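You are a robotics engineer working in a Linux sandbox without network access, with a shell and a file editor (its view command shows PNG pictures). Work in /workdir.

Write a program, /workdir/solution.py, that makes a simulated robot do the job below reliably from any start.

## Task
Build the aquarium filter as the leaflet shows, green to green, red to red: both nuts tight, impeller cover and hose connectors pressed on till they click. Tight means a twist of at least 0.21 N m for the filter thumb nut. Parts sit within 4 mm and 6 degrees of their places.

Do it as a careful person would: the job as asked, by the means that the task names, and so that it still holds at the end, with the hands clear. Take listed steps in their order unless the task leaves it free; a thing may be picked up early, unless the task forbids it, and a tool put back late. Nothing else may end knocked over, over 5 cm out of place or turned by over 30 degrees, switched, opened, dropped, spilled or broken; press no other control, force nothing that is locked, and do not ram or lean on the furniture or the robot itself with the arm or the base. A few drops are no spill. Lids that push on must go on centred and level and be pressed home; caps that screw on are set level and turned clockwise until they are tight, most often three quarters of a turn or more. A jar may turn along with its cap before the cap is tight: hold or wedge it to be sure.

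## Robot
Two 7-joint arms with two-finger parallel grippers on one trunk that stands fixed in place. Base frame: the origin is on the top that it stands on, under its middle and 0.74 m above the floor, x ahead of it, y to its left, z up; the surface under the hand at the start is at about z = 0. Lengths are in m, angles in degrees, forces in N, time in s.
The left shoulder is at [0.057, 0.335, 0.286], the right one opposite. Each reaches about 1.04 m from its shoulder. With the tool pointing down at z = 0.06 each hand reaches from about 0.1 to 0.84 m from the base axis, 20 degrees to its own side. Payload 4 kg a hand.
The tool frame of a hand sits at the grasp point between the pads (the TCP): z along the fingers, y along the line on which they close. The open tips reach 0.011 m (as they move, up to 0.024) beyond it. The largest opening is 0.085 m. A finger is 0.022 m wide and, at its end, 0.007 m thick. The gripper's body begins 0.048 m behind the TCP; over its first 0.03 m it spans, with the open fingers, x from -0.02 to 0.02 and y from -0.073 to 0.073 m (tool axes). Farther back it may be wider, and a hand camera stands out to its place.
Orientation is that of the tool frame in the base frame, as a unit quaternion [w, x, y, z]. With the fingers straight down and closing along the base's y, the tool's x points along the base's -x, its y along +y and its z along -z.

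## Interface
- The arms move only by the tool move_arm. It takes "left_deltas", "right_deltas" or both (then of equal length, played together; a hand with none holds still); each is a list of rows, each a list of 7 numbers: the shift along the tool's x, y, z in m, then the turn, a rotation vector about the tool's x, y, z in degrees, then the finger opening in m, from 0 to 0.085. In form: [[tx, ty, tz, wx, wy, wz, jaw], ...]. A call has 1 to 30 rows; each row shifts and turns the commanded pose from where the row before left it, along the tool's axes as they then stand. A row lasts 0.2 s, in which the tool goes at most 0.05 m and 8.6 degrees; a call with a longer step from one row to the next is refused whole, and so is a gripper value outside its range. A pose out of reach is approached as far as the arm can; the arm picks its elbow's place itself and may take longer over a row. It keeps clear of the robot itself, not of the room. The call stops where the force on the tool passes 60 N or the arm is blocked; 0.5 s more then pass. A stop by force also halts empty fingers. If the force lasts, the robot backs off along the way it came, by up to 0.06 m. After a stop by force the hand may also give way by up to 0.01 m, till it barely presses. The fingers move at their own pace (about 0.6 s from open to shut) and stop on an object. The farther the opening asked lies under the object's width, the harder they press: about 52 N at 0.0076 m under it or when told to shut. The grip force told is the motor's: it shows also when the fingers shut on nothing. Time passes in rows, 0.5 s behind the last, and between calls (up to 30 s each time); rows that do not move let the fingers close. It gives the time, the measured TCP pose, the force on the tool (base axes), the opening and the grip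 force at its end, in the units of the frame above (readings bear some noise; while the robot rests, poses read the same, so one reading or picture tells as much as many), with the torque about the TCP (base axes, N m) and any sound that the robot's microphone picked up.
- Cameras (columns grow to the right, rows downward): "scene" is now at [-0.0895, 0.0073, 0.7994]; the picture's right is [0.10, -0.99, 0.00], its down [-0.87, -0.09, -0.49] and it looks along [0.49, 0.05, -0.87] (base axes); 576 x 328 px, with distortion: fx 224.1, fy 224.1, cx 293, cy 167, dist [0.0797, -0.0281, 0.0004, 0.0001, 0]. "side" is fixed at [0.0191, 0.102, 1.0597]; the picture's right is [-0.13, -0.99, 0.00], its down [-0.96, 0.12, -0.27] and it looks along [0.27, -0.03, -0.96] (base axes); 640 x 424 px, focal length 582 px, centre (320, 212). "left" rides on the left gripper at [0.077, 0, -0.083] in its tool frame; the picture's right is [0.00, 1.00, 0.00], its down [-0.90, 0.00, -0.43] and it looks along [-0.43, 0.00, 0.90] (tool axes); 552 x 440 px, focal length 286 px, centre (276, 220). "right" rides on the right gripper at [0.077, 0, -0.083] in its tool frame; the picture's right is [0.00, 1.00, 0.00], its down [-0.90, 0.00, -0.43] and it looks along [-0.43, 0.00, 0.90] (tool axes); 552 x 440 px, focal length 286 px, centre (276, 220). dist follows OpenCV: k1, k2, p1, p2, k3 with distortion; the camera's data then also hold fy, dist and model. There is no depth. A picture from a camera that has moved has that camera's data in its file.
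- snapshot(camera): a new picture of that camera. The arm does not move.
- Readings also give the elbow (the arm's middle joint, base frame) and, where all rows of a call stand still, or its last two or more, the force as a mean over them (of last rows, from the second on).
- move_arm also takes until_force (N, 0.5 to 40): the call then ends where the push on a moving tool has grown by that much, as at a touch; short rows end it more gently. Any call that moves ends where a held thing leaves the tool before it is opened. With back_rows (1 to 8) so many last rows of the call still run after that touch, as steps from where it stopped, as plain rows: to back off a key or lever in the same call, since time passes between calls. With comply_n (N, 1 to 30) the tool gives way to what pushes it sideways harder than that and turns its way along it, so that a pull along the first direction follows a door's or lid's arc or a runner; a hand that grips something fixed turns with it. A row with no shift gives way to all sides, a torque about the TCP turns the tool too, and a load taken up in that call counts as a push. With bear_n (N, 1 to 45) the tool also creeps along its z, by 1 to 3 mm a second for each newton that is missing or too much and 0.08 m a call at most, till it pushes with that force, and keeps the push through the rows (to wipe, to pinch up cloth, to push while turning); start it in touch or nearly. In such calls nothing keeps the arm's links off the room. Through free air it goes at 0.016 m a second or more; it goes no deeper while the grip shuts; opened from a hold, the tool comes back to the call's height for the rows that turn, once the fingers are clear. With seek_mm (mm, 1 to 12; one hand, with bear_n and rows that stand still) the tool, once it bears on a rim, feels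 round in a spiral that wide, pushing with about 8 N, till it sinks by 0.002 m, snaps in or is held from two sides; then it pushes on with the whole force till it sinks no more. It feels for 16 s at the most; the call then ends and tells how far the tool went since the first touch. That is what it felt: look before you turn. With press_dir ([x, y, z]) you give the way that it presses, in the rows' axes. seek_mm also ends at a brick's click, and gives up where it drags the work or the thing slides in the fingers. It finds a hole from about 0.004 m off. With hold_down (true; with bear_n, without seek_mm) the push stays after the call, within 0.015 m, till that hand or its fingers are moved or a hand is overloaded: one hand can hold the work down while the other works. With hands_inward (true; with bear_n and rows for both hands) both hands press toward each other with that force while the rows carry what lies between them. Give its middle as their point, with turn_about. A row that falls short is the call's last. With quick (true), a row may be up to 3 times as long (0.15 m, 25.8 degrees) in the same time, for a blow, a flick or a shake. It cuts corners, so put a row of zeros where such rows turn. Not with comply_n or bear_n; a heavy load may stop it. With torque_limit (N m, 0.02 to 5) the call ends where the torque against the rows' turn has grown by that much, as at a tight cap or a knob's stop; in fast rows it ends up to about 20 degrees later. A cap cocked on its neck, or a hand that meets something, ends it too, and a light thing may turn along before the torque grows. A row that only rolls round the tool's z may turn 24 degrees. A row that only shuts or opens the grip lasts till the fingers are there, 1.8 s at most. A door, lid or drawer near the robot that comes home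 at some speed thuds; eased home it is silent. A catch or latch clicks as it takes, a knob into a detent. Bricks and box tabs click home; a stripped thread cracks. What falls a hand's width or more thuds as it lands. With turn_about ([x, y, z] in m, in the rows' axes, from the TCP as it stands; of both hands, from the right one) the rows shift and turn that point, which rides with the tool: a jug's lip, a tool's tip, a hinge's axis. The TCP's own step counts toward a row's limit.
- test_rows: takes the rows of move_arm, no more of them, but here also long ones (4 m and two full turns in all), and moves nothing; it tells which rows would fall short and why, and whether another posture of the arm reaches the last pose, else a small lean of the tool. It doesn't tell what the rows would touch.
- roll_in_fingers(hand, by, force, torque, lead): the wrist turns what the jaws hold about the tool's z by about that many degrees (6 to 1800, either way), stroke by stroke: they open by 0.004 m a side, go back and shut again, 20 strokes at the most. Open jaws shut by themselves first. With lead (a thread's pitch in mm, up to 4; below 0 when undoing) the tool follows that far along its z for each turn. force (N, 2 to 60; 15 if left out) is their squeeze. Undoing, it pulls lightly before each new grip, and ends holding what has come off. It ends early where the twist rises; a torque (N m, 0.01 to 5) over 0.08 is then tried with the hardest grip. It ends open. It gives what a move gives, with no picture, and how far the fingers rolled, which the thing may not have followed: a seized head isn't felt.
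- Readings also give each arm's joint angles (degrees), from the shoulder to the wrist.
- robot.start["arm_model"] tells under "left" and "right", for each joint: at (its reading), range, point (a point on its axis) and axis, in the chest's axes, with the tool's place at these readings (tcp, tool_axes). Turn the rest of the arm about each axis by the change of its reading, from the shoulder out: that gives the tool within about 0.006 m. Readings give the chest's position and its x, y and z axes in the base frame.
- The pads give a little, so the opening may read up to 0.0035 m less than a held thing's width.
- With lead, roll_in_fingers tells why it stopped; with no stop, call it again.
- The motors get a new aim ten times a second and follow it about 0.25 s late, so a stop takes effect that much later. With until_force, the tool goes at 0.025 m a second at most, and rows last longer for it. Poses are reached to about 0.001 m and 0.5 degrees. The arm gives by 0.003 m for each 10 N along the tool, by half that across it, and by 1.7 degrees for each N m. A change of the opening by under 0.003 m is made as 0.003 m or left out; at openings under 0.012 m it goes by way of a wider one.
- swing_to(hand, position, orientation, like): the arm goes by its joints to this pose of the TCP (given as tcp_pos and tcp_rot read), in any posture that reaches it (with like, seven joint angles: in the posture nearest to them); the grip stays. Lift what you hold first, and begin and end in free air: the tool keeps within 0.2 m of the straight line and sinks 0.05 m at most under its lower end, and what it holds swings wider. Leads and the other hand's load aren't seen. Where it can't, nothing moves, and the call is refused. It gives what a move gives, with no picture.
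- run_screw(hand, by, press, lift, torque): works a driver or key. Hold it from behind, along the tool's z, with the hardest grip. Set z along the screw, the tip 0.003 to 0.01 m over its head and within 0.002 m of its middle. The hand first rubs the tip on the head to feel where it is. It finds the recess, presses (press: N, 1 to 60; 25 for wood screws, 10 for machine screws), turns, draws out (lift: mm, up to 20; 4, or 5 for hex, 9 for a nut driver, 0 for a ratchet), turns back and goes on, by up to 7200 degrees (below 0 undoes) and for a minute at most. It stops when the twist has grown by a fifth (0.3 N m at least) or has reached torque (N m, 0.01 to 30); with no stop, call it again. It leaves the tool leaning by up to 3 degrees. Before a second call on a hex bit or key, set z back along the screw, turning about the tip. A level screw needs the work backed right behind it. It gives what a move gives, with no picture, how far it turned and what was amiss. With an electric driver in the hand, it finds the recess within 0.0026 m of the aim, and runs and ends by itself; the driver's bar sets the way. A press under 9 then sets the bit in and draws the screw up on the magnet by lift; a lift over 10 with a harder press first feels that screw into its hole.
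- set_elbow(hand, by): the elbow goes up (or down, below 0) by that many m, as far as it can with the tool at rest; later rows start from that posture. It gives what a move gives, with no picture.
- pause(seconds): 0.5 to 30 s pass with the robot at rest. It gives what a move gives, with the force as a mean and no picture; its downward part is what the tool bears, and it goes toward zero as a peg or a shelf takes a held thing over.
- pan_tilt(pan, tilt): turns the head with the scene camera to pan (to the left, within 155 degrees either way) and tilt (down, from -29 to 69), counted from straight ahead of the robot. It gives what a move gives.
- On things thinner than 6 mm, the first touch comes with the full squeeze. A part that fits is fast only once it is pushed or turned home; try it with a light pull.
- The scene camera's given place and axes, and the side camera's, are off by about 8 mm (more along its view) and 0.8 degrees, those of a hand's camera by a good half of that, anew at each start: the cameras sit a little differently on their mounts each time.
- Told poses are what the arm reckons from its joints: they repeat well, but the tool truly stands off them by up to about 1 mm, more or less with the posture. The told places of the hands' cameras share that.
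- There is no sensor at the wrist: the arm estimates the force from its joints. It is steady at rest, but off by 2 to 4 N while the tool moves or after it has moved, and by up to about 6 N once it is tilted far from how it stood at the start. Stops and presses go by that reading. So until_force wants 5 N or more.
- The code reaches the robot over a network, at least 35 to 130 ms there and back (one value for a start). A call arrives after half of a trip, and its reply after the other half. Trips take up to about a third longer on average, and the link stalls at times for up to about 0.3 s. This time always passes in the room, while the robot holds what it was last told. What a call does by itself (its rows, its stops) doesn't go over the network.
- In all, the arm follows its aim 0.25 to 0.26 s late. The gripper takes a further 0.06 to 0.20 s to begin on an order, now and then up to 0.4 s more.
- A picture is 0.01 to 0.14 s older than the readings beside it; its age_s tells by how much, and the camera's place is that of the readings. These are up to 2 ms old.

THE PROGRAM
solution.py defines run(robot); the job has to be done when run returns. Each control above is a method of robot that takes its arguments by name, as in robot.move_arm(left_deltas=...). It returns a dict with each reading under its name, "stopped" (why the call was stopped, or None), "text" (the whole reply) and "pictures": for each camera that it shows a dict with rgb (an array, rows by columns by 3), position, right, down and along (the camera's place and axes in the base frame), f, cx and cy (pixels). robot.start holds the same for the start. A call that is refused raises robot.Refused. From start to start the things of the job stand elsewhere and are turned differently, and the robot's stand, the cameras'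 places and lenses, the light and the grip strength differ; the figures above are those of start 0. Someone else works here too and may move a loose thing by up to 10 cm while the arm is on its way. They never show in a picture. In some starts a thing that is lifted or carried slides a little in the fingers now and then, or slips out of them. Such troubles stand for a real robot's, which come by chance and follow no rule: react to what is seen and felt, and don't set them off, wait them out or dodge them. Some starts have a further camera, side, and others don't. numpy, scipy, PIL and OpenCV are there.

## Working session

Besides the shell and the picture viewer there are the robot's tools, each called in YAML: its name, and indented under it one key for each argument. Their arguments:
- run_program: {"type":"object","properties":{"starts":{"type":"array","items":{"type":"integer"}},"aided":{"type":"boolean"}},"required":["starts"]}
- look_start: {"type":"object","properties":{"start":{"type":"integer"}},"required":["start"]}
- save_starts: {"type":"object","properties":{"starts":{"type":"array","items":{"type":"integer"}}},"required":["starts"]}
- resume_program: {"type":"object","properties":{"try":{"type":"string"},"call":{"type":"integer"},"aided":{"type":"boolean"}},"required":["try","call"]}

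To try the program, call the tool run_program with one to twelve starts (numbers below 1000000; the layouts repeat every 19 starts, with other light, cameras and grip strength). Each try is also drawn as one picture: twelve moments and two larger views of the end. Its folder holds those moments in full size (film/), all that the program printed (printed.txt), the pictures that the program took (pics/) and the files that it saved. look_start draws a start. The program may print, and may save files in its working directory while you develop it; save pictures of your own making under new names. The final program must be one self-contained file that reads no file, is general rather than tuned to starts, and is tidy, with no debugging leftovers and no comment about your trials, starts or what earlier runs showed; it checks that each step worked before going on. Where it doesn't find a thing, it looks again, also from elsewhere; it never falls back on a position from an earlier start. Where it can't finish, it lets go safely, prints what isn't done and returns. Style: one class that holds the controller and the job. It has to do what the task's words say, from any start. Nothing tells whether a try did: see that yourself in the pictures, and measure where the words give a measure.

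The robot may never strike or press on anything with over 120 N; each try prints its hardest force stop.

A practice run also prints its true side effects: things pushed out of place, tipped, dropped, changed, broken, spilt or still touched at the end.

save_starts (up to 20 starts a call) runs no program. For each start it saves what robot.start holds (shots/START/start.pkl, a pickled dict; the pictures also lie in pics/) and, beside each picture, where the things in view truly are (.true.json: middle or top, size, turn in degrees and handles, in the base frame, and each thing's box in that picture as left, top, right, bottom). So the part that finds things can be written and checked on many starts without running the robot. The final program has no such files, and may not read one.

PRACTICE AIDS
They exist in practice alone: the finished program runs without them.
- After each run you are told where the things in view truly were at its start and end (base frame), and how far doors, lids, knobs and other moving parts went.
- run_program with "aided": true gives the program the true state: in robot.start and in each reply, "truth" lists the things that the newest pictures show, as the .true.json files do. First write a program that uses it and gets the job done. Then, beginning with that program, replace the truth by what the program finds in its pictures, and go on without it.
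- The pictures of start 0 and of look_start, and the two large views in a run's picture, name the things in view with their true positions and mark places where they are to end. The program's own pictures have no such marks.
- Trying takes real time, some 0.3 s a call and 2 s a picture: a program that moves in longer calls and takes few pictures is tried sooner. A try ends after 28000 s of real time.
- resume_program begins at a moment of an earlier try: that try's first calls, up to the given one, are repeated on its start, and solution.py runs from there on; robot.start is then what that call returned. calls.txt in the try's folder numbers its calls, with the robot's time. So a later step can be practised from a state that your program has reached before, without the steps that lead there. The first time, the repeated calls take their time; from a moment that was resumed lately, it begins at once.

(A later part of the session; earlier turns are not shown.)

```bash
cd /workdir && cat src/g_builder.py
```

```text
# ---------------------------------------------------------------- the robot and its job

class FilterBuilder:
    """Drives the two arms and builds the filter. A setback raises RuntimeError, and the step is tried again."""

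    def __init__(self, robot):
        self.robot, self.reading = robot, robot.start
        self.chains = {hand: arm_chain(robot.start['arm_model'][hand], robot.start['chest position']) for hand in HANDS}
        self.aims = {hand: self.tool(hand) for hand in HANDS}
        self.jaw = {hand: OPEN for hand in HANDS}
        self.cameras = {}
        self.hand, self.load = 'right', None
        self.parts = [Record(name=name, sort=sort, frame=None, lost=True, fast=False, rolled=0)
                      for name, sort in KINDS.items() for _ in range(2 if name in ('grid', 'nut') else 1)]
        self.filter = self.parts[0]
        self.clutter = np.zeros((0, 4))
        self.spots = np.zeros((0, 2))
        self.arms = {hand: np.r_[self.pedestals(), self.parked_arm(OTHER[hand])] for hand in HANDS}
        self.tried, self.shunned, self.searches = [], [], 0

    # ------------------------------------------------------------ controller

    @staticmethod
    def expect(condition, trouble):
        if not condition:
            raise RuntimeError(trouble)

    def call(self, control, **arguments):
        self.reading = getattr(self.robot, control)(**arguments)
        if self.load and self.load.part.name in SNAP_ON:
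            self.load.part.fast |= any(word in str(self.reading.get('heard')) for word in ('snap', 'click'))
        return self.reading['stopped']

    def tool(self, hand=None):
        hand = hand or self.hand
        w, x, y, z = self.reading[hand + '_tcp_rot']
        return pose(*self.reading[hand + '_tcp_pos'], Rotation.from_quat([x, y, z, w]).as_matrix())

    def joints(self, hand):
        return np.array(self.reading[hand + '_joint angles'])

    def felt(self, name):
        return self.reading[f'{self.hand}_{name}']

    @property
    def aim(self):
        """The commanded pose of the working hand, which the rows of its next call start from."""
        return self.aims[self.hand]

    @property
    def held(self):
        """The load, if it is in the working hand."""
        return self.load if self.load and self.load.hand == self.hand else None

    def follow(self, goal):
        shift, turned = gap_between(goal, self.tool())
        self.aims[self.hand] = goal if shift < 0.0025 and turned < 1.2 else self.tool()

    def glide(self, goal, pace=0.035, via=(), **options):
        """Moves the tool straight to the goal, by the pace (m) a row at most; tells why it stopped short, if it did."""
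        start, rows = self.aim, []
        for here, there in itertools.pairwise([start, *via, goal]):
            shift, turned = gap_between(here, there)
            rows += rows_between(here, there, max(1, math.ceil(max(shift / pace, turned / 7.5) - 1e-6)), self.jaw[self.hand])
        for first in range(0, len(rows), 30):
            stopped = self.call('move_arm', **{self.hand + '_deltas': rows[first:first + 30]}, **options)
            if 'left the tool' in str(stopped) and self.grasps() and not via:
                self.aims[self.hand] = self.tool()
                return self.glide(goal, pace, **options)
            if stopped:
                twist, got = twist_of(inverse(start) @ goal), (inverse(start) @ self.tool())[:3, 3]
                goal = start @ nudge(twist * (got @ twist[:3]) / (twist[:3] @ twist[:3] + 1e-12))
                break
        self.follow(goal)
        return stopped

    def can_pass(self, poses):
        """Whether the arm can lead the tool through the poses from where it is."""
        rows = [rows_between(here, there, 1, self.jaw[self.hand])[0] for here, there in itertools.pairwise([self.aim, *poses])]
        return 'short' not in self.robot.test_rows(**{self.hand + '_deltas': rows})['text']

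    def move(self, goal, pace=0.035):
        """Moves all the way, and downward with care. After a press the arm's aim lies under the tool, hence the second go."""
        guard = {'until_force': 12} if goal[2, 3] < self.aim[2, 3] - 0.005 else {}
        for _ in range(2):
            stopped = self.glide(goal, pace, **guard)
            self.expect(not stopped, stopped)
            if gap_between(goal, self.tool())[0] < 0.004:
                return
        raise RuntimeError('the hand fell short')

    def feel(self, goal, pace, force):
        """Moves till the push has grown by the force; tells whether it met something."""
        stopped = self.glide(goal, pace, until_force=force)
        self.expect('left the tool' not in str(stopped), stopped)
        return bool(stopped)

    def bear(self, force, shift=(0, 0), **options):
        """Pushes straight down with a force for a while, after a level shift."""
        jaw = self.jaw[self.hand]
        rows = rows_between(self.aim, pose(*shift) @ self.aim, 1, jaw) + rows_between(LEVEL, LEVEL, 4, jaw)
        self.call('move_arm', **{self.hand + '_deltas': rows}, bear_n=force, press_dir=(-Z @ self.aim[:3, :3]).tolist(),
                  **options)
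        self.aims[self.hand] = self.tool()

    def ease(self):
        """Takes back a push that the arm still keeps up."""
        for _ in range(3):
            if self.felt('wrist_force')[2] > 5:
                self.glide(raised(self.aim, self.felt('wrist_force')[2] * GIVE))

    def set_jaw(self, gap):
        self.jaw[self.hand] = float(np.clip(gap, 0, OPEN))
        self.glide(self.aim)

    def grasps(self):
        return self.felt('finger_force') > 1.5 and self.felt('finger_gap') > 0.002

    def swing(self, joints, splits):
        """Swings to a posture, halving a refused way so many times at most; tells whether the arm got there."""
        goal = forward(self.chains[self.hand], joints)[0]
        x, y, z, w = Rotation.from_matrix(goal[:3, :3]).as_quat().tolist()
        try:
            stopped = self.call('swing_to', hand=self.hand, position=goal[:3, 3].tolist(), orientation=[w, x, y, z],
                                like=joints.tolist())
        except self.robot.Refused:
            halfway = (self.joints(self.hand) + joints) / 2
            return splits > 0 and self.swing(halfway, splits - 1) and self.swing(joints, splits - 1)
        self.follow(goal)
        self.expect(not stopped, stopped)
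        return True

    # ------------------------------------------------------------ keeping clear

    def mast(self):
        return mast(self.reading['head pan, tilt'][0])

    def pedestals(self):
        return np.concatenate([beads([chain.points[0] * (1, 1, 0), chain.points[1]], ARM_RADIUS) for chain in self.chains.values()])

    def parked_arm(self, hand):
        joints, room = postures(self.chains[hand], [PARKING[hand]])
        tool, places = forward(self.chains[hand], joints[0, room[0].argmax()])
        return beads([*places[1::2], tool[:3, 3]], ARM_RADIUS)

    def body(self, hand):
        """Balls that fill the robot's frame and the other arm where it is parked."""
        return np.r_[self.mast(), self.arms[hand]]

    def standing(self, but=None):
        """The parts whose places are known, save the one in the hand."""
        return [part for part in self.parts if not part.lost and part is not but and not (self.load and part is self.load.part)]

    def things(self, but=None):
        """Balls that stand for all that is on the table; the filter counts even while it is out of sight."""
        parts = self.standing(but)
        if self.filter.lost and self.filter.frame is not None:
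            parts.append(self.filter)
        return np.concatenate([self.clutter, *map(balls_on, parts)])

    def stances(self, hand, goals, rise):
        """For each goal and posture, the joint angles so far over it and how awkward it is to go down from there."""
        joints, room = postures(self.chains[hand], [raised(goal, height) for goal in goals for height in (0, rise)])
        links = forward(self.chains[hand], joints)[1][..., 3:6:2, :]
        forearm = np.linspace(links[..., 0, :], links[..., 1, :], 5)
        body = self.body(hand)
        body = body[np.linalg.norm(body[:, :2] - self.chains[hand].points[0, :2], axis=1) > 0.02]
        apart = (cdist(forearm.reshape(-1, 3), body[:, :3]) - body[:, 3]).min(1).reshape(forearm.shape[:-1]).min(0)
        cost = (np.where(room > 3, np.maximum(25 - room, 0) / 10, np.inf) + np.abs(ELBOW_SWINGS) / 60
                + np.abs(joints[..., [0, 2, 6]]).sum(-1) / 400 + np.maximum(0.11 - apart, 0) * 60)
        return joints[1::2], cost.reshape(len(goals), 2, -1).max(1)

    def repeats(self, hand, goal):
        """How often the hand has already gone to much the same pose in this step."""
        return sum(other == hand and np.less(gap_between(goal, earlier), (0.03, 25)).all() for other, earlier in self.tried)

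    def easiest(self, hand, goals, gap, but=None, rise=0.17):
        """Cost and number of the tool pose that is easiest to go down to with this opening.

        The robot keeps its arms apart as if the fingers were wide open.
        """
        numbers = [k for k, goal in enumerate(goals) if points_down(goal)]
        best = (np.inf, None)
        if numbers:
            costs = self.stances(hand, [goals[k] for k in numbers], rise)[1].min(1)
            costs += [4 * self.repeats(hand, goals[k]) ** 2 for k in numbers]
            whole, balls = gripper(gap, True), np.r_[self.things(but), self.mast()]
            for cost, k in sorted(zip(costs, numbers)):
                if cost + 1 < best[0] and lowest(whole, goals[k]) > 0:
                    way = [raised(goals[k], share * rise) for share in (0, 0.12, 0.3, 0.6, 1)]
                    room = min(clearance(whole, way, balls).min(), clearance(gripper(OPEN, True), way, self.arms[hand]).min() + MM)
                    if room > 0.0007:
                        best = min(best, (cost + 0.02 / min(room, 0.02), k))
        return best

    def travel(self, hand, goal):
        """Gets the other arm out of the way and brings the hand straight over the goal."""
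        self.park(OTHER[hand])
        self.hand = hand
        self.tried.append((hand, goal))
        self.cross(goal)

    def park(self, hand):
        if gap_between(self.tool(hand), PARKING[hand])[0] > 0.02:
            self.hand = hand
            self.cross(PARKING[hand])

    def swept(self):
        """The shapes that move with the working hand, each with its pose on the tool."""
        load = [(self.load.part.sort.form, self.load.hold)] if self.held else []
        return [(gripper(self.jaw[self.hand], True), LEVEL), *load]

    def keeps_off_robot(self, path):
        """Whether hand and load keep clear of the robot on a way, or at least as clear as at its ends."""
        rooms = (clearance(form, path @ hold, self.body(self.hand)) for form, hold in self.swept())
        return all(room.min() > min(0.02, room[0], room[-1]) - MM for room in rooms)

    def passes(self, joints):
        """Whether a swing to a posture keeps hand and load off the table, all that stands on it, and the robot."""
        path, balls = forward(self.chains[self.hand], np.linspace(self.joints(self.hand), joints, 30))[0], self.things()
        return all(min(lowest(form, frame) for frame in path @ hold) > 0.07
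                   and clearance(form, path @ hold, balls[balls[:, 2] > 0.04]).min() > 0.03
                   for form, hold in self.swept()) and self.keeps_off_robot(path)

    def vault(self, goal, splits=0):
        """Rises and swings over the goal, in the easiest posture that a clear way leads to; tells whether one did."""
        for height in TRAVEL_HEIGHT + np.arange(5) * 0.04:
            if self.aim[2, 3] < height - 0.002:
                stopped = self.glide(at_height(self.aim, height))
                self.expect(not stopped, stopped)
            (ends,), (cost,) = self.stances(self.hand, [goal], max(0, height - goal[2, 3]))
            cost = cost + np.abs(ends - self.joints(self.hand)).sum(1) / 600
            for k in np.argsort(cost)[:min(4, np.isfinite(cost).sum())]:
                if self.passes(ends[k]) and self.swing(ends[k], splits):
                    return True
        return False

    def routes(self, goal):
        """Ways to a pose straight over the goal that follow the heights of what stands below, the lowest and shortest first.

        Loose parts get a wide berth, as someone may have moved them since they were seen.
        """
        loose = [balls_on(part) for part in self.standing(self.filter) if part.sort.grips]
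        tops = np.maximum(relief(self.things(), 0.028), relief(np.concatenate([np.zeros((0, 4)), *loose]), 0.1))
        tops += 0.02 if self.held and self.held.sure else 0.08
        points = np.concatenate([carry(hold, np.r_[form.corners, skin(form, 0.015)]) for form, hold in self.swept()])
        least = (heading(goal[:3, 1]) - heading(self.aim[:3, 1]) + 180) % 360 - 180
        yaws, routes = [yaw for yaw in (least - 360, least, least + 360) if abs(yaw) < 330], []
        for yaw, bulge in itertools.product(yaws, (0, 0.08, -0.08, 0.2, -0.2, 0.35, -0.35)):
            flat = arc(self.aim, goal, bulge, yaw)
            if min(frame[0, 3] for frame in flat) < min(0.15, self.aim[0, 3], goal[0, 3]) - 0.02:
                continue
            swept = np.array([carry(frame, points) for frame in flat])
            heights = ndimage.maximum_filter1d((tops[map_cells(swept)] - swept[..., 2]).max(1), 3)
            heights[-1] = max(heights[-1], goal[2, 3])
            for floor in (0, TRAVEL_HEIGHT):
                route = np.array([raised(frame, max(height, floor)) for frame, height in zip(flat, heights)])
                places = np.array([self.aim, *route, goal])[:, :3, 3]
                steps = np.linalg.norm(np.diff(places, axis=0), axis=1)
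                routes.append((steps @ (0.05 + (places[1:, 2] + places[:-1, 2]) / 2) + abs(yaw) / 1e4, route))
        return [route for _, route in sorted(routes, key=lambda pair: pair[0])]

    def convey(self, goal):
        """Glides over the goal by the best route that keeps off the robot and that the arm can go; tells whether one did."""
        for route in self.routes(goal):
            if self.keeps_off_robot(route) and self.can_pass([*route, goal]):
                stopped = self.glide(route[-1], 0.025, list(route[:-1]))
                self.expect(not stopped, stopped)
                return gap_between(route[-1], self.tool())[0] < 0.01
        return False

    def reaches(self, goal):
        """Takes the hand over the goal if one move can. A load is kept low."""
        first, second = (self.convey, self.vault) if self.held else (self.vault, self.convey)
        return first(goal) or second(goal) or self.vault(goal, 2)

    def cross(self, goal):
        """Brings the hand straight over the goal, by way of the open room ahead of where it starts and ends if need be."""
        def ahead(frame):
            return pose(0.35 - frame[0, 3]) @ at_height(frame, max(frame[2, 3], TRAVEL_HEIGHT))

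        arrived = (self.reaches(goal) or self.convey(ahead(self.aim)) and self.reaches(goal)
                   or self.reaches(ahead(goal)) and self.reaches(goal))
        self.expect(arrived, f'the {self.hand} hand finds no way')
```

```bash
cd /workdir && cat src/h_seeing.py src/z_run.py
```

```text
    # ------------------------------------------------------------ seeing

    def snap(self):
        """A picture from the working hand's camera at rest."""
        self.call('pause', seconds=0.5)
        picture = self.robot.snapshot(camera=self.hand)['pictures'][self.hand]
        axes = Rotation.from_matrix(np.transpose([picture['right'], picture['down'], picture['along']])).as_matrix()
        arms = [beads(forward(self.chains[hand], self.joints(hand))[1][1:6], 0.05) for hand in HANDS]
        return Record(hand=self.hand, image=picture['rgb'].astype(np.float32), told=pose(*picture['position'], axes),
                      focal=picture['f'], centre=np.array([picture['cx'], picture['cy']]) - 0.5, tool=self.tool(),
                      gap=self.felt('finger_gap'), body=np.concatenate([self.mast(), self.pedestals(), *arms]))

    def calibrate(self, views):
        """Finds how a camera sits on its hand from the open fingers, which stand still in all its pictures."""
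        told = np.mean([(inverse(view.tool) @ view.told)[:3, 3] for view in views], 0)
        blend = Record(image=np.mean([view.image for view in views], 0), frame=MOUNT, focal=views[0].focal,
                       centre=views[0].centre, hiders=[])
        freedom = MOUNT_DOUBT @ adjoint(MOUNT).T
        rough = [fit(PADS, pose(*MOUNT[:3, 2] * along), [blend], freedom, 40) for along in np.arange(-0.021, 0.022, 0.007)]
        pads = max((fit(PADS, found.frame, [blend], 0.4 * freedom, 8) for found in rough), key=lambda found: found.score)
        return Record(told=pose(*told, MOUNT[:3, :3]), true=inverse(pads.frame) @ MOUNT, score=pads.score,
                      balance=table_balance([view.image for view in views]))

    def develop(self, view):
        """Gives a picture its true pose and its colours."""
        camera = self.cameras[view.hand]
        view.tool = view.told @ inverse(camera.told)
        view.frame = view.tool @ camera.true
        view.colours = colours_in(view.image * camera.balance)
        view.hiders = [(gripper(view.gap), view.tool)]
        if self.load and self.load.hand == view.hand:
            self.load.part.frame = view.tool @ self.load.hold
        return view

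    def look(self):
        return self.develop(self.snap())

    def sight(self, view, part):
        """The view with all other parts as things that may hide this one."""
        others = [(other.sort.form, other.frame) for other in self.parts if other is not part and not other.lost]
        return [Record(**{**vars(view), 'hiders': view.hiders + others})]

    def overview(self, view):
        """Prepares a view for a search by taking the robot and its load out of it."""
        if self.load and self.load.hand == view.hand:
            view.hiders.append((self.load.part.sort.form, view.tool @ self.load.hold))
        for form, frame in view.hiders:
            view.colours[grown(silhouette(view, form, frame), 3)] = 0
        blank_out(view, view.body)
        return view

    def tour(self, hand, goals, enough=None):
        """Pictures from those of the tool poses that the hand can get to."""
        views = []
        for goal in goals:
            if len(views) != enough and self.easiest(hand, [goal], OPEN, rise=0)[0] < 10:
                try:
                    self.travel(hand, goal)
                except RuntimeError:
                    continue
                views.append(self.snap())
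        return views

    def survey(self):
        """Looks over the whole table with both hands, from other places each time."""
        aside = turn(Z, 137 * self.searches)[:2, 0] * 0.06 * (self.searches > 0)
        views, self.searches = [], self.searches + 1
        for hand, side in (('right', -1), ('left', 1)):
            taken = self.tour(hand, [pose(*aside + (x, side * y), SURVEY_HEIGHT) @ turn(Z, side * yaw) @ DOWN for x, y, yaw in SURVEY])
            self.expect(len(taken) > 3, f'the {hand} hand cannot look round')
            if hand not in self.cameras:
                self.cameras[hand] = self.calibrate(taken)
            views += [self.overview(self.develop(view)) for view in taken]
        self.take_stock(views)
        if not self.missing():
            self.clutter = leftovers(views)
        if not len(self.spots):
            feet = [chain.points[0] for chain in self.chains.values()] + [part.frame[:3, 3] for part in self.standing()]
            self.spots = table_spots(views, feet)

    def missing(self):
        """The parts of the filter that were seen and have gone from there."""
        return [part for part in self.parts if part.lost and part.frame is not None and part.sort.grips]

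    def take_stock(self, views):
        """Checks the parts that the views show well, and hunts for those that are missing."""
        for part in self.standing():
            if views_on(part.sort, part.frame, views)[1] > 0.8:
                sights = [self.sight(view, part)[0] for view in views]
                part.lost = not match(part.sort, part.frame, sights, play(part.sort, part.frame, 0.002, 0.001), 6).there
        for part in self.standing():
            wipe(views, part.sort, part.frame)
        for part in self.parts:
            if part.lost:
                places = [] if part.frame is None else [part.frame]
                if part.name == 'grid':
                    places += [other.frame @ slot for other in self.standing() if other.name == 'stand' for slot in STAND_SLOTS]
                found = hunt(part.sort, views, places)
                if found:
                    part.frame, part.lost = found.frame, False
                    wipe(views, part.sort, part.frame)

    def look_round(self, place):
        """Takes stock from all sides of a place."""
        self.searches += 1
        goals = [pose(*place[:2], 0.32) @ turn(Z, yaw + 30 * self.searches) @ pose(-back) @ DOWN
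                 for back in (0.04, 0.14, -0.06) for yaw in (0, 180, 90, 270)]
        views = []
        for hand in (self.hand, OTHER[self.hand]):
            views += [self.overview(self.develop(view)) for view in self.tour(hand, goals, 4 - len(views))]
        if views:
            self.take_stock(views)

    def find(self, part):
        """Looks for a lost part where it last was, and then over the whole table."""
        if part.lost and part.frame is not None:
            self.look_round(part.frame[:3, 3])
        if part.lost:
            self.survey()
        self.expect(not part.lost, f'the {part.name} is not to be found')

    def track(self, part, view, shift):
        """Refines the pose of a part that should stand where it was last seen."""
        sights = self.sight(view, part)
        found = near_by(part.sort, part.frame, sights, shift)
        part.lost = not found.there
        self.expect(found.there, f'the {part.name} is not where it was')
        part.frame = at_height(found.frame, part.frame[2, 3])
        if part.name in ('nut', 'cover'):
            other = near_by(part.sort, part.frame @ overturned(part.sort.middle), sights, shift)
            if other.worth > found.worth + 0.08:
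                part.frame = other.frame
                raise RuntimeError(f'the {part.name} lies the other way round')

    def check_load(self, view):
        """Finds how the part sits in the fingers, where it may have slid or swivelled."""
        load, sights = self.load, self.sight(view, self.load.part)
        self.expect(self.grasps(), f'the {load.part.name} is out of the fingers')
        found = in_fingers(load, sights, [0], [0])
        if found.score < max(0.55, load.score - 0.08):
            found = in_fingers(load, sights, (-0.006, 0, 0.006, 0.012), range(-32, 33, 8))
        load.sure = found.score > 0.36
        self.expect(load.sure, f'the {load.part.name} is askew in the fingers')
        load.part.frame, load.hold, load.score = found.frame, inverse(view.tool) @ found.frame, found.score


def run(robot):
    FilterBuilder(robot).build()
```

```bash
cd /workdir && sed -n 1,250p src/i_job.py
```

```text
    # ------------------------------------------------------------ choosing grips and places

    def picks(self, part, frame, grips_to_try):
        """For each hand and grip, the easiest way to take a part that lies at this pose."""
        ways = []
        for hand, grip in itertools.product(HANDS, grips_to_try):
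            frames = [frame @ twin for twin in part.sort.twins[:1 if grip.rough else None]]
            tools = [twin @ grip.frame for twin in frames]
            tools = [raised(tool, max(0, MM - lowest(gripper(grip.width), tool))) for tool in tools]
            for gap, squeezed in ((min(OPEN, grip.width + 0.018), 0), (min(OPEN, grip.width + 0.008), 4)):
                cost, k = self.easiest(hand, tools, gap, part)
                if k is not None:
                    cost += squeezed + grip.lean / 15 * grip.fits + 0.5 * (hand != self.hand)
                    ways.append(Record(cost=cost, part=part, hand=hand, grip=grip, gap=gap, twin=part.sort.twins[k],
                                       hold=inverse(tools[k]) @ frames[k], score=0, sure=not grip.rough, entered=False, setbacks=0))
                    break
        return sorted(ways, key=lambda way: way.cost)

    def placing(self, way, frames):
        """Cost and number of the pose at which a held part is easiest to let go."""
        tools = [frame @ inverse(way.hold) for frame in frames]
        return self.easiest(way.hand, tools, min(OPEN, way.grip.width + 0.007), way.part)

    def seating(self, way, seat):
        """Cost of putting a part in with this hold, and its seat turned the easiest way."""
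        seats = [seat @ twin for twin in way.part.sort.upright]
        cost, k = self.placing(way, [self.filter.frame @ raised(turned, 0.002) for turned in seats])
        return (cost, seats[k]) if way.grip.fits and k is not None else (np.inf, None)

    def direct_way(self, part, frame, seat):
        """The easiest way to take a part so that it can go straight into the filter, if there is one."""
        ways = self.picks(part, frame, [grip for grip in part.sort.grips if grip.fits])
        costs = [way.cost + self.seating(way, seat)[0] for way in ways]
        return ways[np.argmin(costs)] if np.isfinite(costs).any() else None

    def free_spots(self, part):
        """Places on the table with room round them, the roomiest and nearest first."""
        balls = np.r_[self.things(part), self.mast(), self.pedestals()]
        room = (cdist(self.spots, balls[::3, :2]) - balls[::3, 3]).min(1) - min(part.sort.size, 0.045)
        worth = np.minimum(room, 0.08) - 0.1 * np.linalg.norm(self.spots - part.frame[:2, 3], axis=1)
        chosen = []
        for k in np.argsort(-worth):
            if room[k] > 0.01 and all(np.linalg.norm(self.spots[k] - spot) > 0.05 for spot in chosen + self.shunned):
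                chosen.append(self.spots[k])
        return chosen[:25]

    def roomy(self, part, frames):
        """Those of the poses at which a part keeps clear of everything else."""
        rooms = clearance(part.sort.form, frames, np.r_[self.things(part), self.mast(), self.pedestals()])
        return [frame for frame, room in zip(frames, rooms) if room > 0.008]

    def stopover(self, ways, seat):
        """One of the ways, and a pose on the table from which the part can go in, or else can be stood up."""
        part, ways = ways[0].part, [way for way in ways if way.cost < ways[0].cost + 7]
        righting = [grip for grip in part.sort.grips if points_down(grip.frame)]

        def laid(way, rest):
            tools = [rest @ twin @ inverse(way.hold) for twin in part.sort.twins]
            return [tool @ way.hold for tool in tools if points_down(tool) and lowest(gripper(way.gap, True), tool) > 0][:1]

        def leads_on(frame):
            if frame[2, 2] > 0.9:
                return self.direct_way(part, frame, seat)
            return any(way.cost < 4 and laid(way, LEVEL) for way in self.picks(part, frame, righting))

        spots = self.free_spots(part)
        for rest in part.sort.rests[:1 if part.frame[2, 2] > 0.9 else None]:
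            lies = [(way, lie) for way in ways for lie in laid(way, rest)][:4]
            for spot, (way, lie) in itertools.product(spots, lies):
                frames = self.roomy(part, [pose(*spot) @ turn(Z, yaw) @ lie for yaw in ALL_ROUND])
                for _ in range(1 if rest[2, 2] > 0.9 else 6):
                    cost, k = self.placing(way, [raised(frame, 0.003) for frame in frames])
                    if cost > 5:
                        break
                    if leads_on(frames[k]):
                        return way, frames[k]
                    del frames[k]
        raise RuntimeError(f'there is no place to set the {part.name} down')

    # ------------------------------------------------------------ taking and leaving

    def grasp(self, way):
        part, grip = way.part, way.grip
        part.frame = part.frame @ way.twin

        def goal(height):
            return raised(part.frame @ inverse(way.hold), height)

        self.jaw[way.hand] = way.gap
        self.travel(way.hand, goal(0))
        for height, shift in ((0.07, 0.003), (0.025, 0.0012)):
            self.move(goal(height))
            self.track(part, self.look(), shift)
        self.move(goal(0.022))
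        met = self.feel(goal(0), 0.004, 8)
        part.lost = met and gap_between(self.tool(), goal(0))[0] > 0.003
        self.expect(not part.lost, f'the fingers met something over the {part.name}')
        self.set_jaw(grip.width - grip.squeeze)
        self.load, way.taken = way, self.aim
        self.expect(self.grasps(), f'the fingers missed the {part.name}')

    def pick(self, way):
        self.grasp(way)
        self.move(raised(self.aim, 0.03), 0.01)
        if way.sure:
            self.check_load(self.look())

    def let_go(self):
        """Opens the fingers just clear of the part and draws them up off it."""
        load, self.load = self.load, None
        load.part.frame = self.tool() @ load.hold
        self.set_jaw(max(self.felt('finger_gap'), load.grip.width) + 0.007)
        self.move(raised(self.aim, 0.03), 0.01)
        self.jaw[self.hand] = OPEN
        self.move(raised(self.aim, 0.03))

    def set_down(self, frame):
        """Puts the held part on the table; where its hold is in doubt, the hand feels its way down."""
        load = self.load
        self.shunned.append(frame[:2, 3])
        self.travel(load.hand, frame @ inverse(load.hold))
        if load.sure:
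            self.move(raised(frame, 0.04) @ inverse(load.hold))
            self.check_load(self.look())
            self.move(raised(frame, 0.005) @ inverse(load.hold), 0.01)
        depth = 0.009 if load.sure else lowest(gripper(self.felt('finger_gap')), self.aim) - 0.002
        self.feel(raised(self.aim, -depth), MM if load.sure else 0.002, 6)
        self.let_go()
        load.part.frame, load.part.lost = frame, not load.sure
        self.find(load.part)

    def unload(self):
        """Sets the held part down on a free place, as it lay when it was taken."""
        part, held = self.load.part, self.load.taken @ self.load.hold
        lie = pose(*-carry(held, part.sort.middle)[:2], -lowest(part.sort.form, held)) @ held
        for spot in self.free_spots(part):
            frames = self.roomy(part, [pose(*spot) @ turn(Z, yaw) @ lie for yaw in ALL_ROUND])
            k = self.placing(self.load, [raised(frame, 0.01) for frame in frames])[1]
            if k is not None:
                return self.set_down(frames[k])
        raise RuntimeError(f'there is no place to set the {part.name} down')

    # ------------------------------------------------------------ putting in

    def over(self, seat, height):
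        """Tool pose that holds the part at a height over its seat."""
        return self.filter.frame @ raised(seat, height) @ inverse(self.load.hold)

    def height_over(self, seat):
        return (inverse(self.filter.frame @ seat) @ self.tool() @ self.load.hold)[2, 3]

    def line_up(self, seat):
        """Brings the part close over its seat, going by pictures that show both."""
        entry = self.load.part.sort.entry
        self.travel(self.load.hand, self.over(seat, 0))
        for height in (0.035, 0.009, 0.009, 0.009, 0.009):
            self.move(self.over(seat, entry + height))
            view = self.look()
            self.check_load(view)
            self.track(self.filter, view, 0.002 if height > 0.01 else 0.001)
            shift, turned = gap_between(self.aim, self.over(seat, entry + height))
            if height < 0.01 and shift < 0.0015 and turned < 1.2:
                return self.move(self.over(seat, entry + 0.005))
        raise RuntimeError(f'the {self.load.part.name} does not keep still')

    def lower(self, seat, height, pace, force):
        """Lowers the part to a height over its seat, or till it meets something; tells whether it did."""
        way = self.height_over(seat) - height
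        return way > 0 and self.feel(raised(self.aim, -way), pace, force)

    def wriggle(self):
        """Feels for the way on where the part has caught on an edge. A soft part would only swivel in the fingers."""
        self.expect(self.load.part.sort.form is not FOAM, f'the {self.load.part.name} catches')
        self.bear(8, seek_mm=2.5)
        self.ease()

    def enter(self, seat):
        """Gets the part past the mouth of its seat."""
        part, self.load.entered = self.load.part, True
        self.lower(seat, part.sort.entry - 0.007, MM, 6)
        if self.height_over(seat) > part.sort.entry - 0.004:
            self.wriggle()
        self.expect(self.height_over(seat) < part.sort.entry - 0.004, f'the {part.name} catches on the rim')
        part.rolled = 0

    def slide_in(self, seat):
        """Lowers a loose part to its seat. The impeller drops the last bit, as the fingers would meet its well."""
        part = self.load.part
        for _ in range(3):
            if self.lower(seat, 0.005, 0.003, 9) and self.height_over(seat) > 0.008:
                self.wriggle()
        self.lower(seat, 0.002 if part.name == 'impeller' else -0.002, 0.0008, 6)
        self.expect(self.height_over(seat) < 0.3 * part.sort.entry, f'the {part.name} sticks')

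    def press_home(self, seat):
        """Presses harder and harder till the part clicks. The arm bows outward under load, which is taken back each time."""
        part = self.load.part
        self.lower(seat, 0, MM, 6)
        centre = self.tool()[:2, 3]
        for force in (10, 15, 20, 25, 30, 35, 40, 45, 45):
            if not part.fast:
                self.bear(force, np.clip(centre - self.tool()[:2, 3], -0.002, 0.002))
        if not part.fast:
            self.glide(raised(self.aim, -0.003), 0.0005)
        self.ease()
        self.expect(part.fast, f'the {part.name} does not click')

    def roll(self, by, torque):
        stopped = self.call('roll_in_fingers', hand=self.hand, by=by, force=15, torque=torque, lead=math.copysign(PITCH, by))
        self.aims[self.hand], self.jaw[self.hand] = self.tool(), self.felt('finger_gap')
        self.load.part.rolled += math.copysign(self.reading['fingers rolled'], by)
        return stopped

    def screw_tight(self, seat):
        """Centres the fingers on the stud and turns the nut till it is tight. One that binds early is undone."""
        nut, grip = self.load.part, self.load.grip
        self.set_jaw(grip.width + 0.008)
        centred = self.filter.frame @ raised(seat, max(0, self.height_over(seat))) @ grip.frame
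        self.move(centred)
        self.load.hold = inverse(grip.frame)
        for _ in range(5):
            stopped = self.roll(1800, TIGHT)
            if stopped:
                break
        twisted = 'torque' in str(stopped)
        nut.fast = twisted and nut.rolled > THREAD
        if not nut.fast:
            while twisted and nut.rolled > -180 and not self.roll(-900, 2 * TIGHT):
                pass
            self.set_jaw(grip.width - grip.squeeze)
            raise RuntimeError('the nut does not run down')

    def standing_in(self, part, seat):
        """How far a part's middle is from its place in the filter, and the seat turned as the part now stands."""
        sits = inverse(self.filter.frame) @ part.frame
        off = carry(sits, part.sort.middle) - carry(seat, part.sort.middle)
        return off, pose(*seat[:3, 3]) @ turn(Z, heading(sits[:3, 0]))

    def started(self, part, seat):
        """Whether a part that was let go already stands in the mouth of its seat."""
        off = self.standing_in(part, seat)[0]
        return math.hypot(*off[:2]) < 0.005 and off[2] < part.sort.entry - 0.004 and abs(part.frame[2, 2]) > 0.98

    def confirm(self, part, seat, leeway):
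        """Looks whether a loose part sits in its place, by the leeway too high at most."""
        view = self.look()
        self.track(self.filter, view, 0.002)
        found = in_seat(part.sort, self.filter.frame @ seat, self.sight(view, part))
        part.lost = found is None
```

```bash
cd /workdir && sed -n 250,480p src/i_job.py
```

```text
        part.lost = found is None
        self.expect(found, f'the {part.name} is not in its place')
        part.frame = found.frame
        off = self.standing_in(part, seat)[0]
        self.expect(math.hypot(*off[:2]) < 0.0035 and off[2] < leeway and angle(part.frame[:3, 2], Z) < 5,
                    f'the {part.name} is not home')

    # ------------------------------------------------------------ the job

    def cramp(self, frame):
        """How awkward it is to get a hand straight down to the seats of the round parts, with the case at this pose."""
        costs = []
        for name, x, z in LEAFLET:
            sort = KINDS[name]
            if sort.round:
                goals = [frame @ pose(x * MM, 0, z * MM) @ twin @ sort.grips[0].frame for twin in sort.upright]
                costs.append(min(self.easiest(hand, goals, OPEN / 2, self.filter)[0] for hand in HANDS))
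        return max(costs)

    def make_room(self):
        """Slides the empty case a little way if some of its seats are out of the hands' reach."""
        self.find(self.filter)
        here = self.filter.frame
        if self.cramp(here) > 6:
            frames = [turn(Z, way) @ pose(0.04) @ turn(Z, -way) @ here @ turn(Z, yaw) for way in ALL_ROUND for yaw in (0, -12, 12)]
            ways = self.picks(self.filter, here, self.filter.sort.grips)
            for frame, way in itertools.product(sorted(self.roomy(self.filter, frames), key=self.cramp)[:5], ways):
                if self.placing(way, [frame])[0] < 6:
                    self.grasp(way)
                    self.move(at_height(frame @ inverse(way.hold), self.aim[2, 3]), 0.002)
                    self.let_go()
                    return self.track(self.filter, self.look(), 0.003)

    def turn_head(self, part):
        """Turns the mast's plate off a part close by, if nothing stands in its sweep; tells whether it did."""
        (pan, tilt), place = self.reading['head pan, tilt'], part.frame[:2, 3]
        goal = float(np.clip(heading(place) - math.copysign(90, place[1]), -80, 80))
        if np.linalg.norm(place) > 0.16 or abs(goal - pan) < 10:
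            return False
        sweep = np.concatenate([mast(turned) for turned in np.linspace(pan, goal, 10)])
        sweep, things = sweep[abs(sweep[:, 2] - 0.1) < MM], self.things()
        if (cdist(things[:, :3], sweep[:, :3]) - sweep[:, 3]).min() < 0:
            return False
        self.call('pan_tilt', pan=goal, tilt=min(tilt, 60))
        return True

    def any_way(self, part):
        """The easiest way to take a part just to move it, if there is one."""
        ways = self.picks(part, part.frame, part.sort.grips) or self.picks(part, part.frame, rough_grips(part))
        return ways[0] if ways else None

    def move_aside(self, part):
        """Puts a part on another, free place; tells whether a hand could take it."""
        way = self.any_way(part)
        if way:
            self.shunned.append(part.frame[:2, 3])
            self.pick(way)
            self.unload()
        return bool(way)

    def blockers(self, part):
        """The fewest of a part's nearest neighbours that have to go before a hand can take it."""
        def apart(other):
            return cdist(balls_on(other), balls_on(part)).min()

        parts = self.parts
        near = sorted((other for other in self.standing(part) if other.name not in ('case', 'stand', 'grid')), key=apart)[:3]
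        for group in [*([other] for other in near), near]:
            self.parts = [other for other in parts if all(other is not gone for gone in group)]
            way, self.parts = self.any_way(part), parts
            if way:
                return group
        return []

    def make_way(self, part):
        """Frees a part that none of its grips gets at: from the mast's plate, by a rough grip, or from a neighbour."""
        freed = self.turn_head(part) or self.move_aside(part) or any(map(self.move_aside, self.blockers(part)))
        self.expect(freed, f'no hand can take the {part.name}')

    def shut_in(self, part):
        """Whether no hand could take a part once the filter is closed."""
        closed = with_part(self.filter.sort, KINDS['lid'], pose(z=RIM))
        parts, self.parts = self.parts, [Record(sort=closed, frame=self.filter.frame, lost=False)]
        takeable = any(way.cost < 12 for grip in part.sort.grips for way in self.picks(part, part.frame, [grip]))
        self.parts = parts
        return not takeable

    def clear_round_case(self):
        """Moves aside those of the last parts that lie too close by the case."""
        self.find(self.filter)
        for part in [part for part in self.parts if part.name in ('nut', 'red connector', 'green connector')]:
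            if self.load:
                self.unload()
            self.find(part)
            for _ in range(3):
                if self.shut_in(part):
                    self.make_way(part)

    def fetch(self, part, seat):
        """Gets the part into a hand so that it can go in, by way of the table if need be; gives its turned seat."""
        for _ in range(7):
            self.find(self.filter)
            if self.load:
                turned = self.seating(self.load, seat)[1]
                if turned is not None:
                    return turned
                self.set_down(self.stopover([self.load], seat)[1])
            self.find(part)
            way = self.direct_way(part, part.frame, seat)
            if way:
                self.pick(way)
                continue
            ways = self.picks(part, part.frame, part.sort.grips)
            if ways:
                way, frame = self.stopover(ways, seat)
                self.pick(way)
                self.set_down(frame)
            else:
                self.make_way(part)
        raise RuntimeError(f'the {part.name} cannot be taken so that it goes in')

    def bring(self, part, seat):
        """Has the part held in the mouth of its seat; gives the seat, turned to suit the hold."""
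        if self.load and self.load.part is not part:
            self.unload()
        self.find(self.filter)
        if not self.load:
            self.find(part)
            way = self.started(part, seat) and self.direct_way(part, part.frame, seat)
            if way:
                self.grasp(way)
                way.entered = True
                return self.standing_in(part, seat)[1]
        seat = self.fetch(part, seat)
        self.line_up(seat)
        self.enter(seat)
        return seat

    def install(self, part, seat):
        """Puts a part in and checks it: by its click, by its twist, or by touch and sight."""
        if not part.fast:
            seat = self.bring(part, seat)
            finish = self.press_home if part.name in SNAP_ON else self.screw_tight if part.name == 'nut' else self.slide_in
            finish(seat)
            bottomed = self.height_over(seat) < 0.003 and self.felt('finger_force') > 10
            self.let_go()
            if not part.fast:
                self.confirm(part, seat, 0.007 if bottomed else 0.0035)
        off, turned = self.standing_in(part, seat)
        self.parts, self.tried, self.shunned = [other for other in self.parts if other is not part], [], []
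        self.filter.sort = with_part(self.filter.sort, part.sort, seat if part.fast else pose(*off[:2]) @ turned)

    def get_clear(self):
        """After a setback, sorts out what is still in the hand and backs off. What is held fast is let go."""
        self.call('pause', seconds=1.0)
        self.aims[self.hand] = self.tool()
        self.ease()
        load = self.held
        if load and not load.part.fast and not self.grasps():
            load.part.frame, load.part.lost, self.load = self.tool() @ load.hold, True, None
        elif load and load.entered:
            load.entered = False
            if load.part.fast or self.glide(raised(self.aim, load.part.sort.entry + 0.01), 0.004, until_force=7):
                self.let_go()
        if not self.held:
            self.glide(at_height(self.aim, max(self.aim[2, 3], TRAVEL_HEIGHT)), 0.015)
            self.set_jaw(OPEN)

    def recover(self):
        """Gets clear, puts down a part whose hold is in doubt or keeps failing, and looks what has changed."""
        self.get_clear()
        if self.load:
            self.load.setbacks += 1
            if self.load.setbacks > 2 or not self.load.sure:
                self.unload()
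        elif self.cameras.keys() == set(HANDS):
            self.look_round(self.aim[:3, 3])
        for part in self.missing():
            self.find(part)

    def persist(self, step, *arguments):
        """Tries a step till it has worked."""
        setback = None
        for _ in range(TRIES):
            try:
                if setback:
                    self.recover()
                return step(*arguments)
            except (RuntimeError, self.robot.Refused) as trouble:
                setback = trouble
                self.note(trouble)
        raise RuntimeError(setback)

    def note(self, trouble):
        pass

    def build(self):
        todo = list(LEAFLET)
        try:
            for self.hand in HANDS:
                self.glide(at_height(self.aim, SURVEY_HEIGHT))
            self.persist(self.survey)
            self.persist(self.make_room)
            self.persist(self.clear_round_case)
            while todo:
                name, x, z = todo[0]
                part = min((part for part in self.parts if part.name == name), key=lambda part: part.lost)
                self.persist(self.install, part, pose(x * MM, 0, z * MM))
                todo.pop(0)
        except RuntimeError as trouble:
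            print(f'Stopped: {trouble}. Not fitted: {", ".join(name for name, _, _ in todo)}.')
        self.finish()

    def finish(self):
        """Sets down what is still held and takes the hand away."""
        try:
            if self.load:
                self.get_clear()
            if self.load:
                self.unload()
            self.glide(raised(self.aim, 0.08))
        except (RuntimeError, self.robot.Refused) as trouble:
            print(f'The hand could not be cleared: {trouble}.')
```

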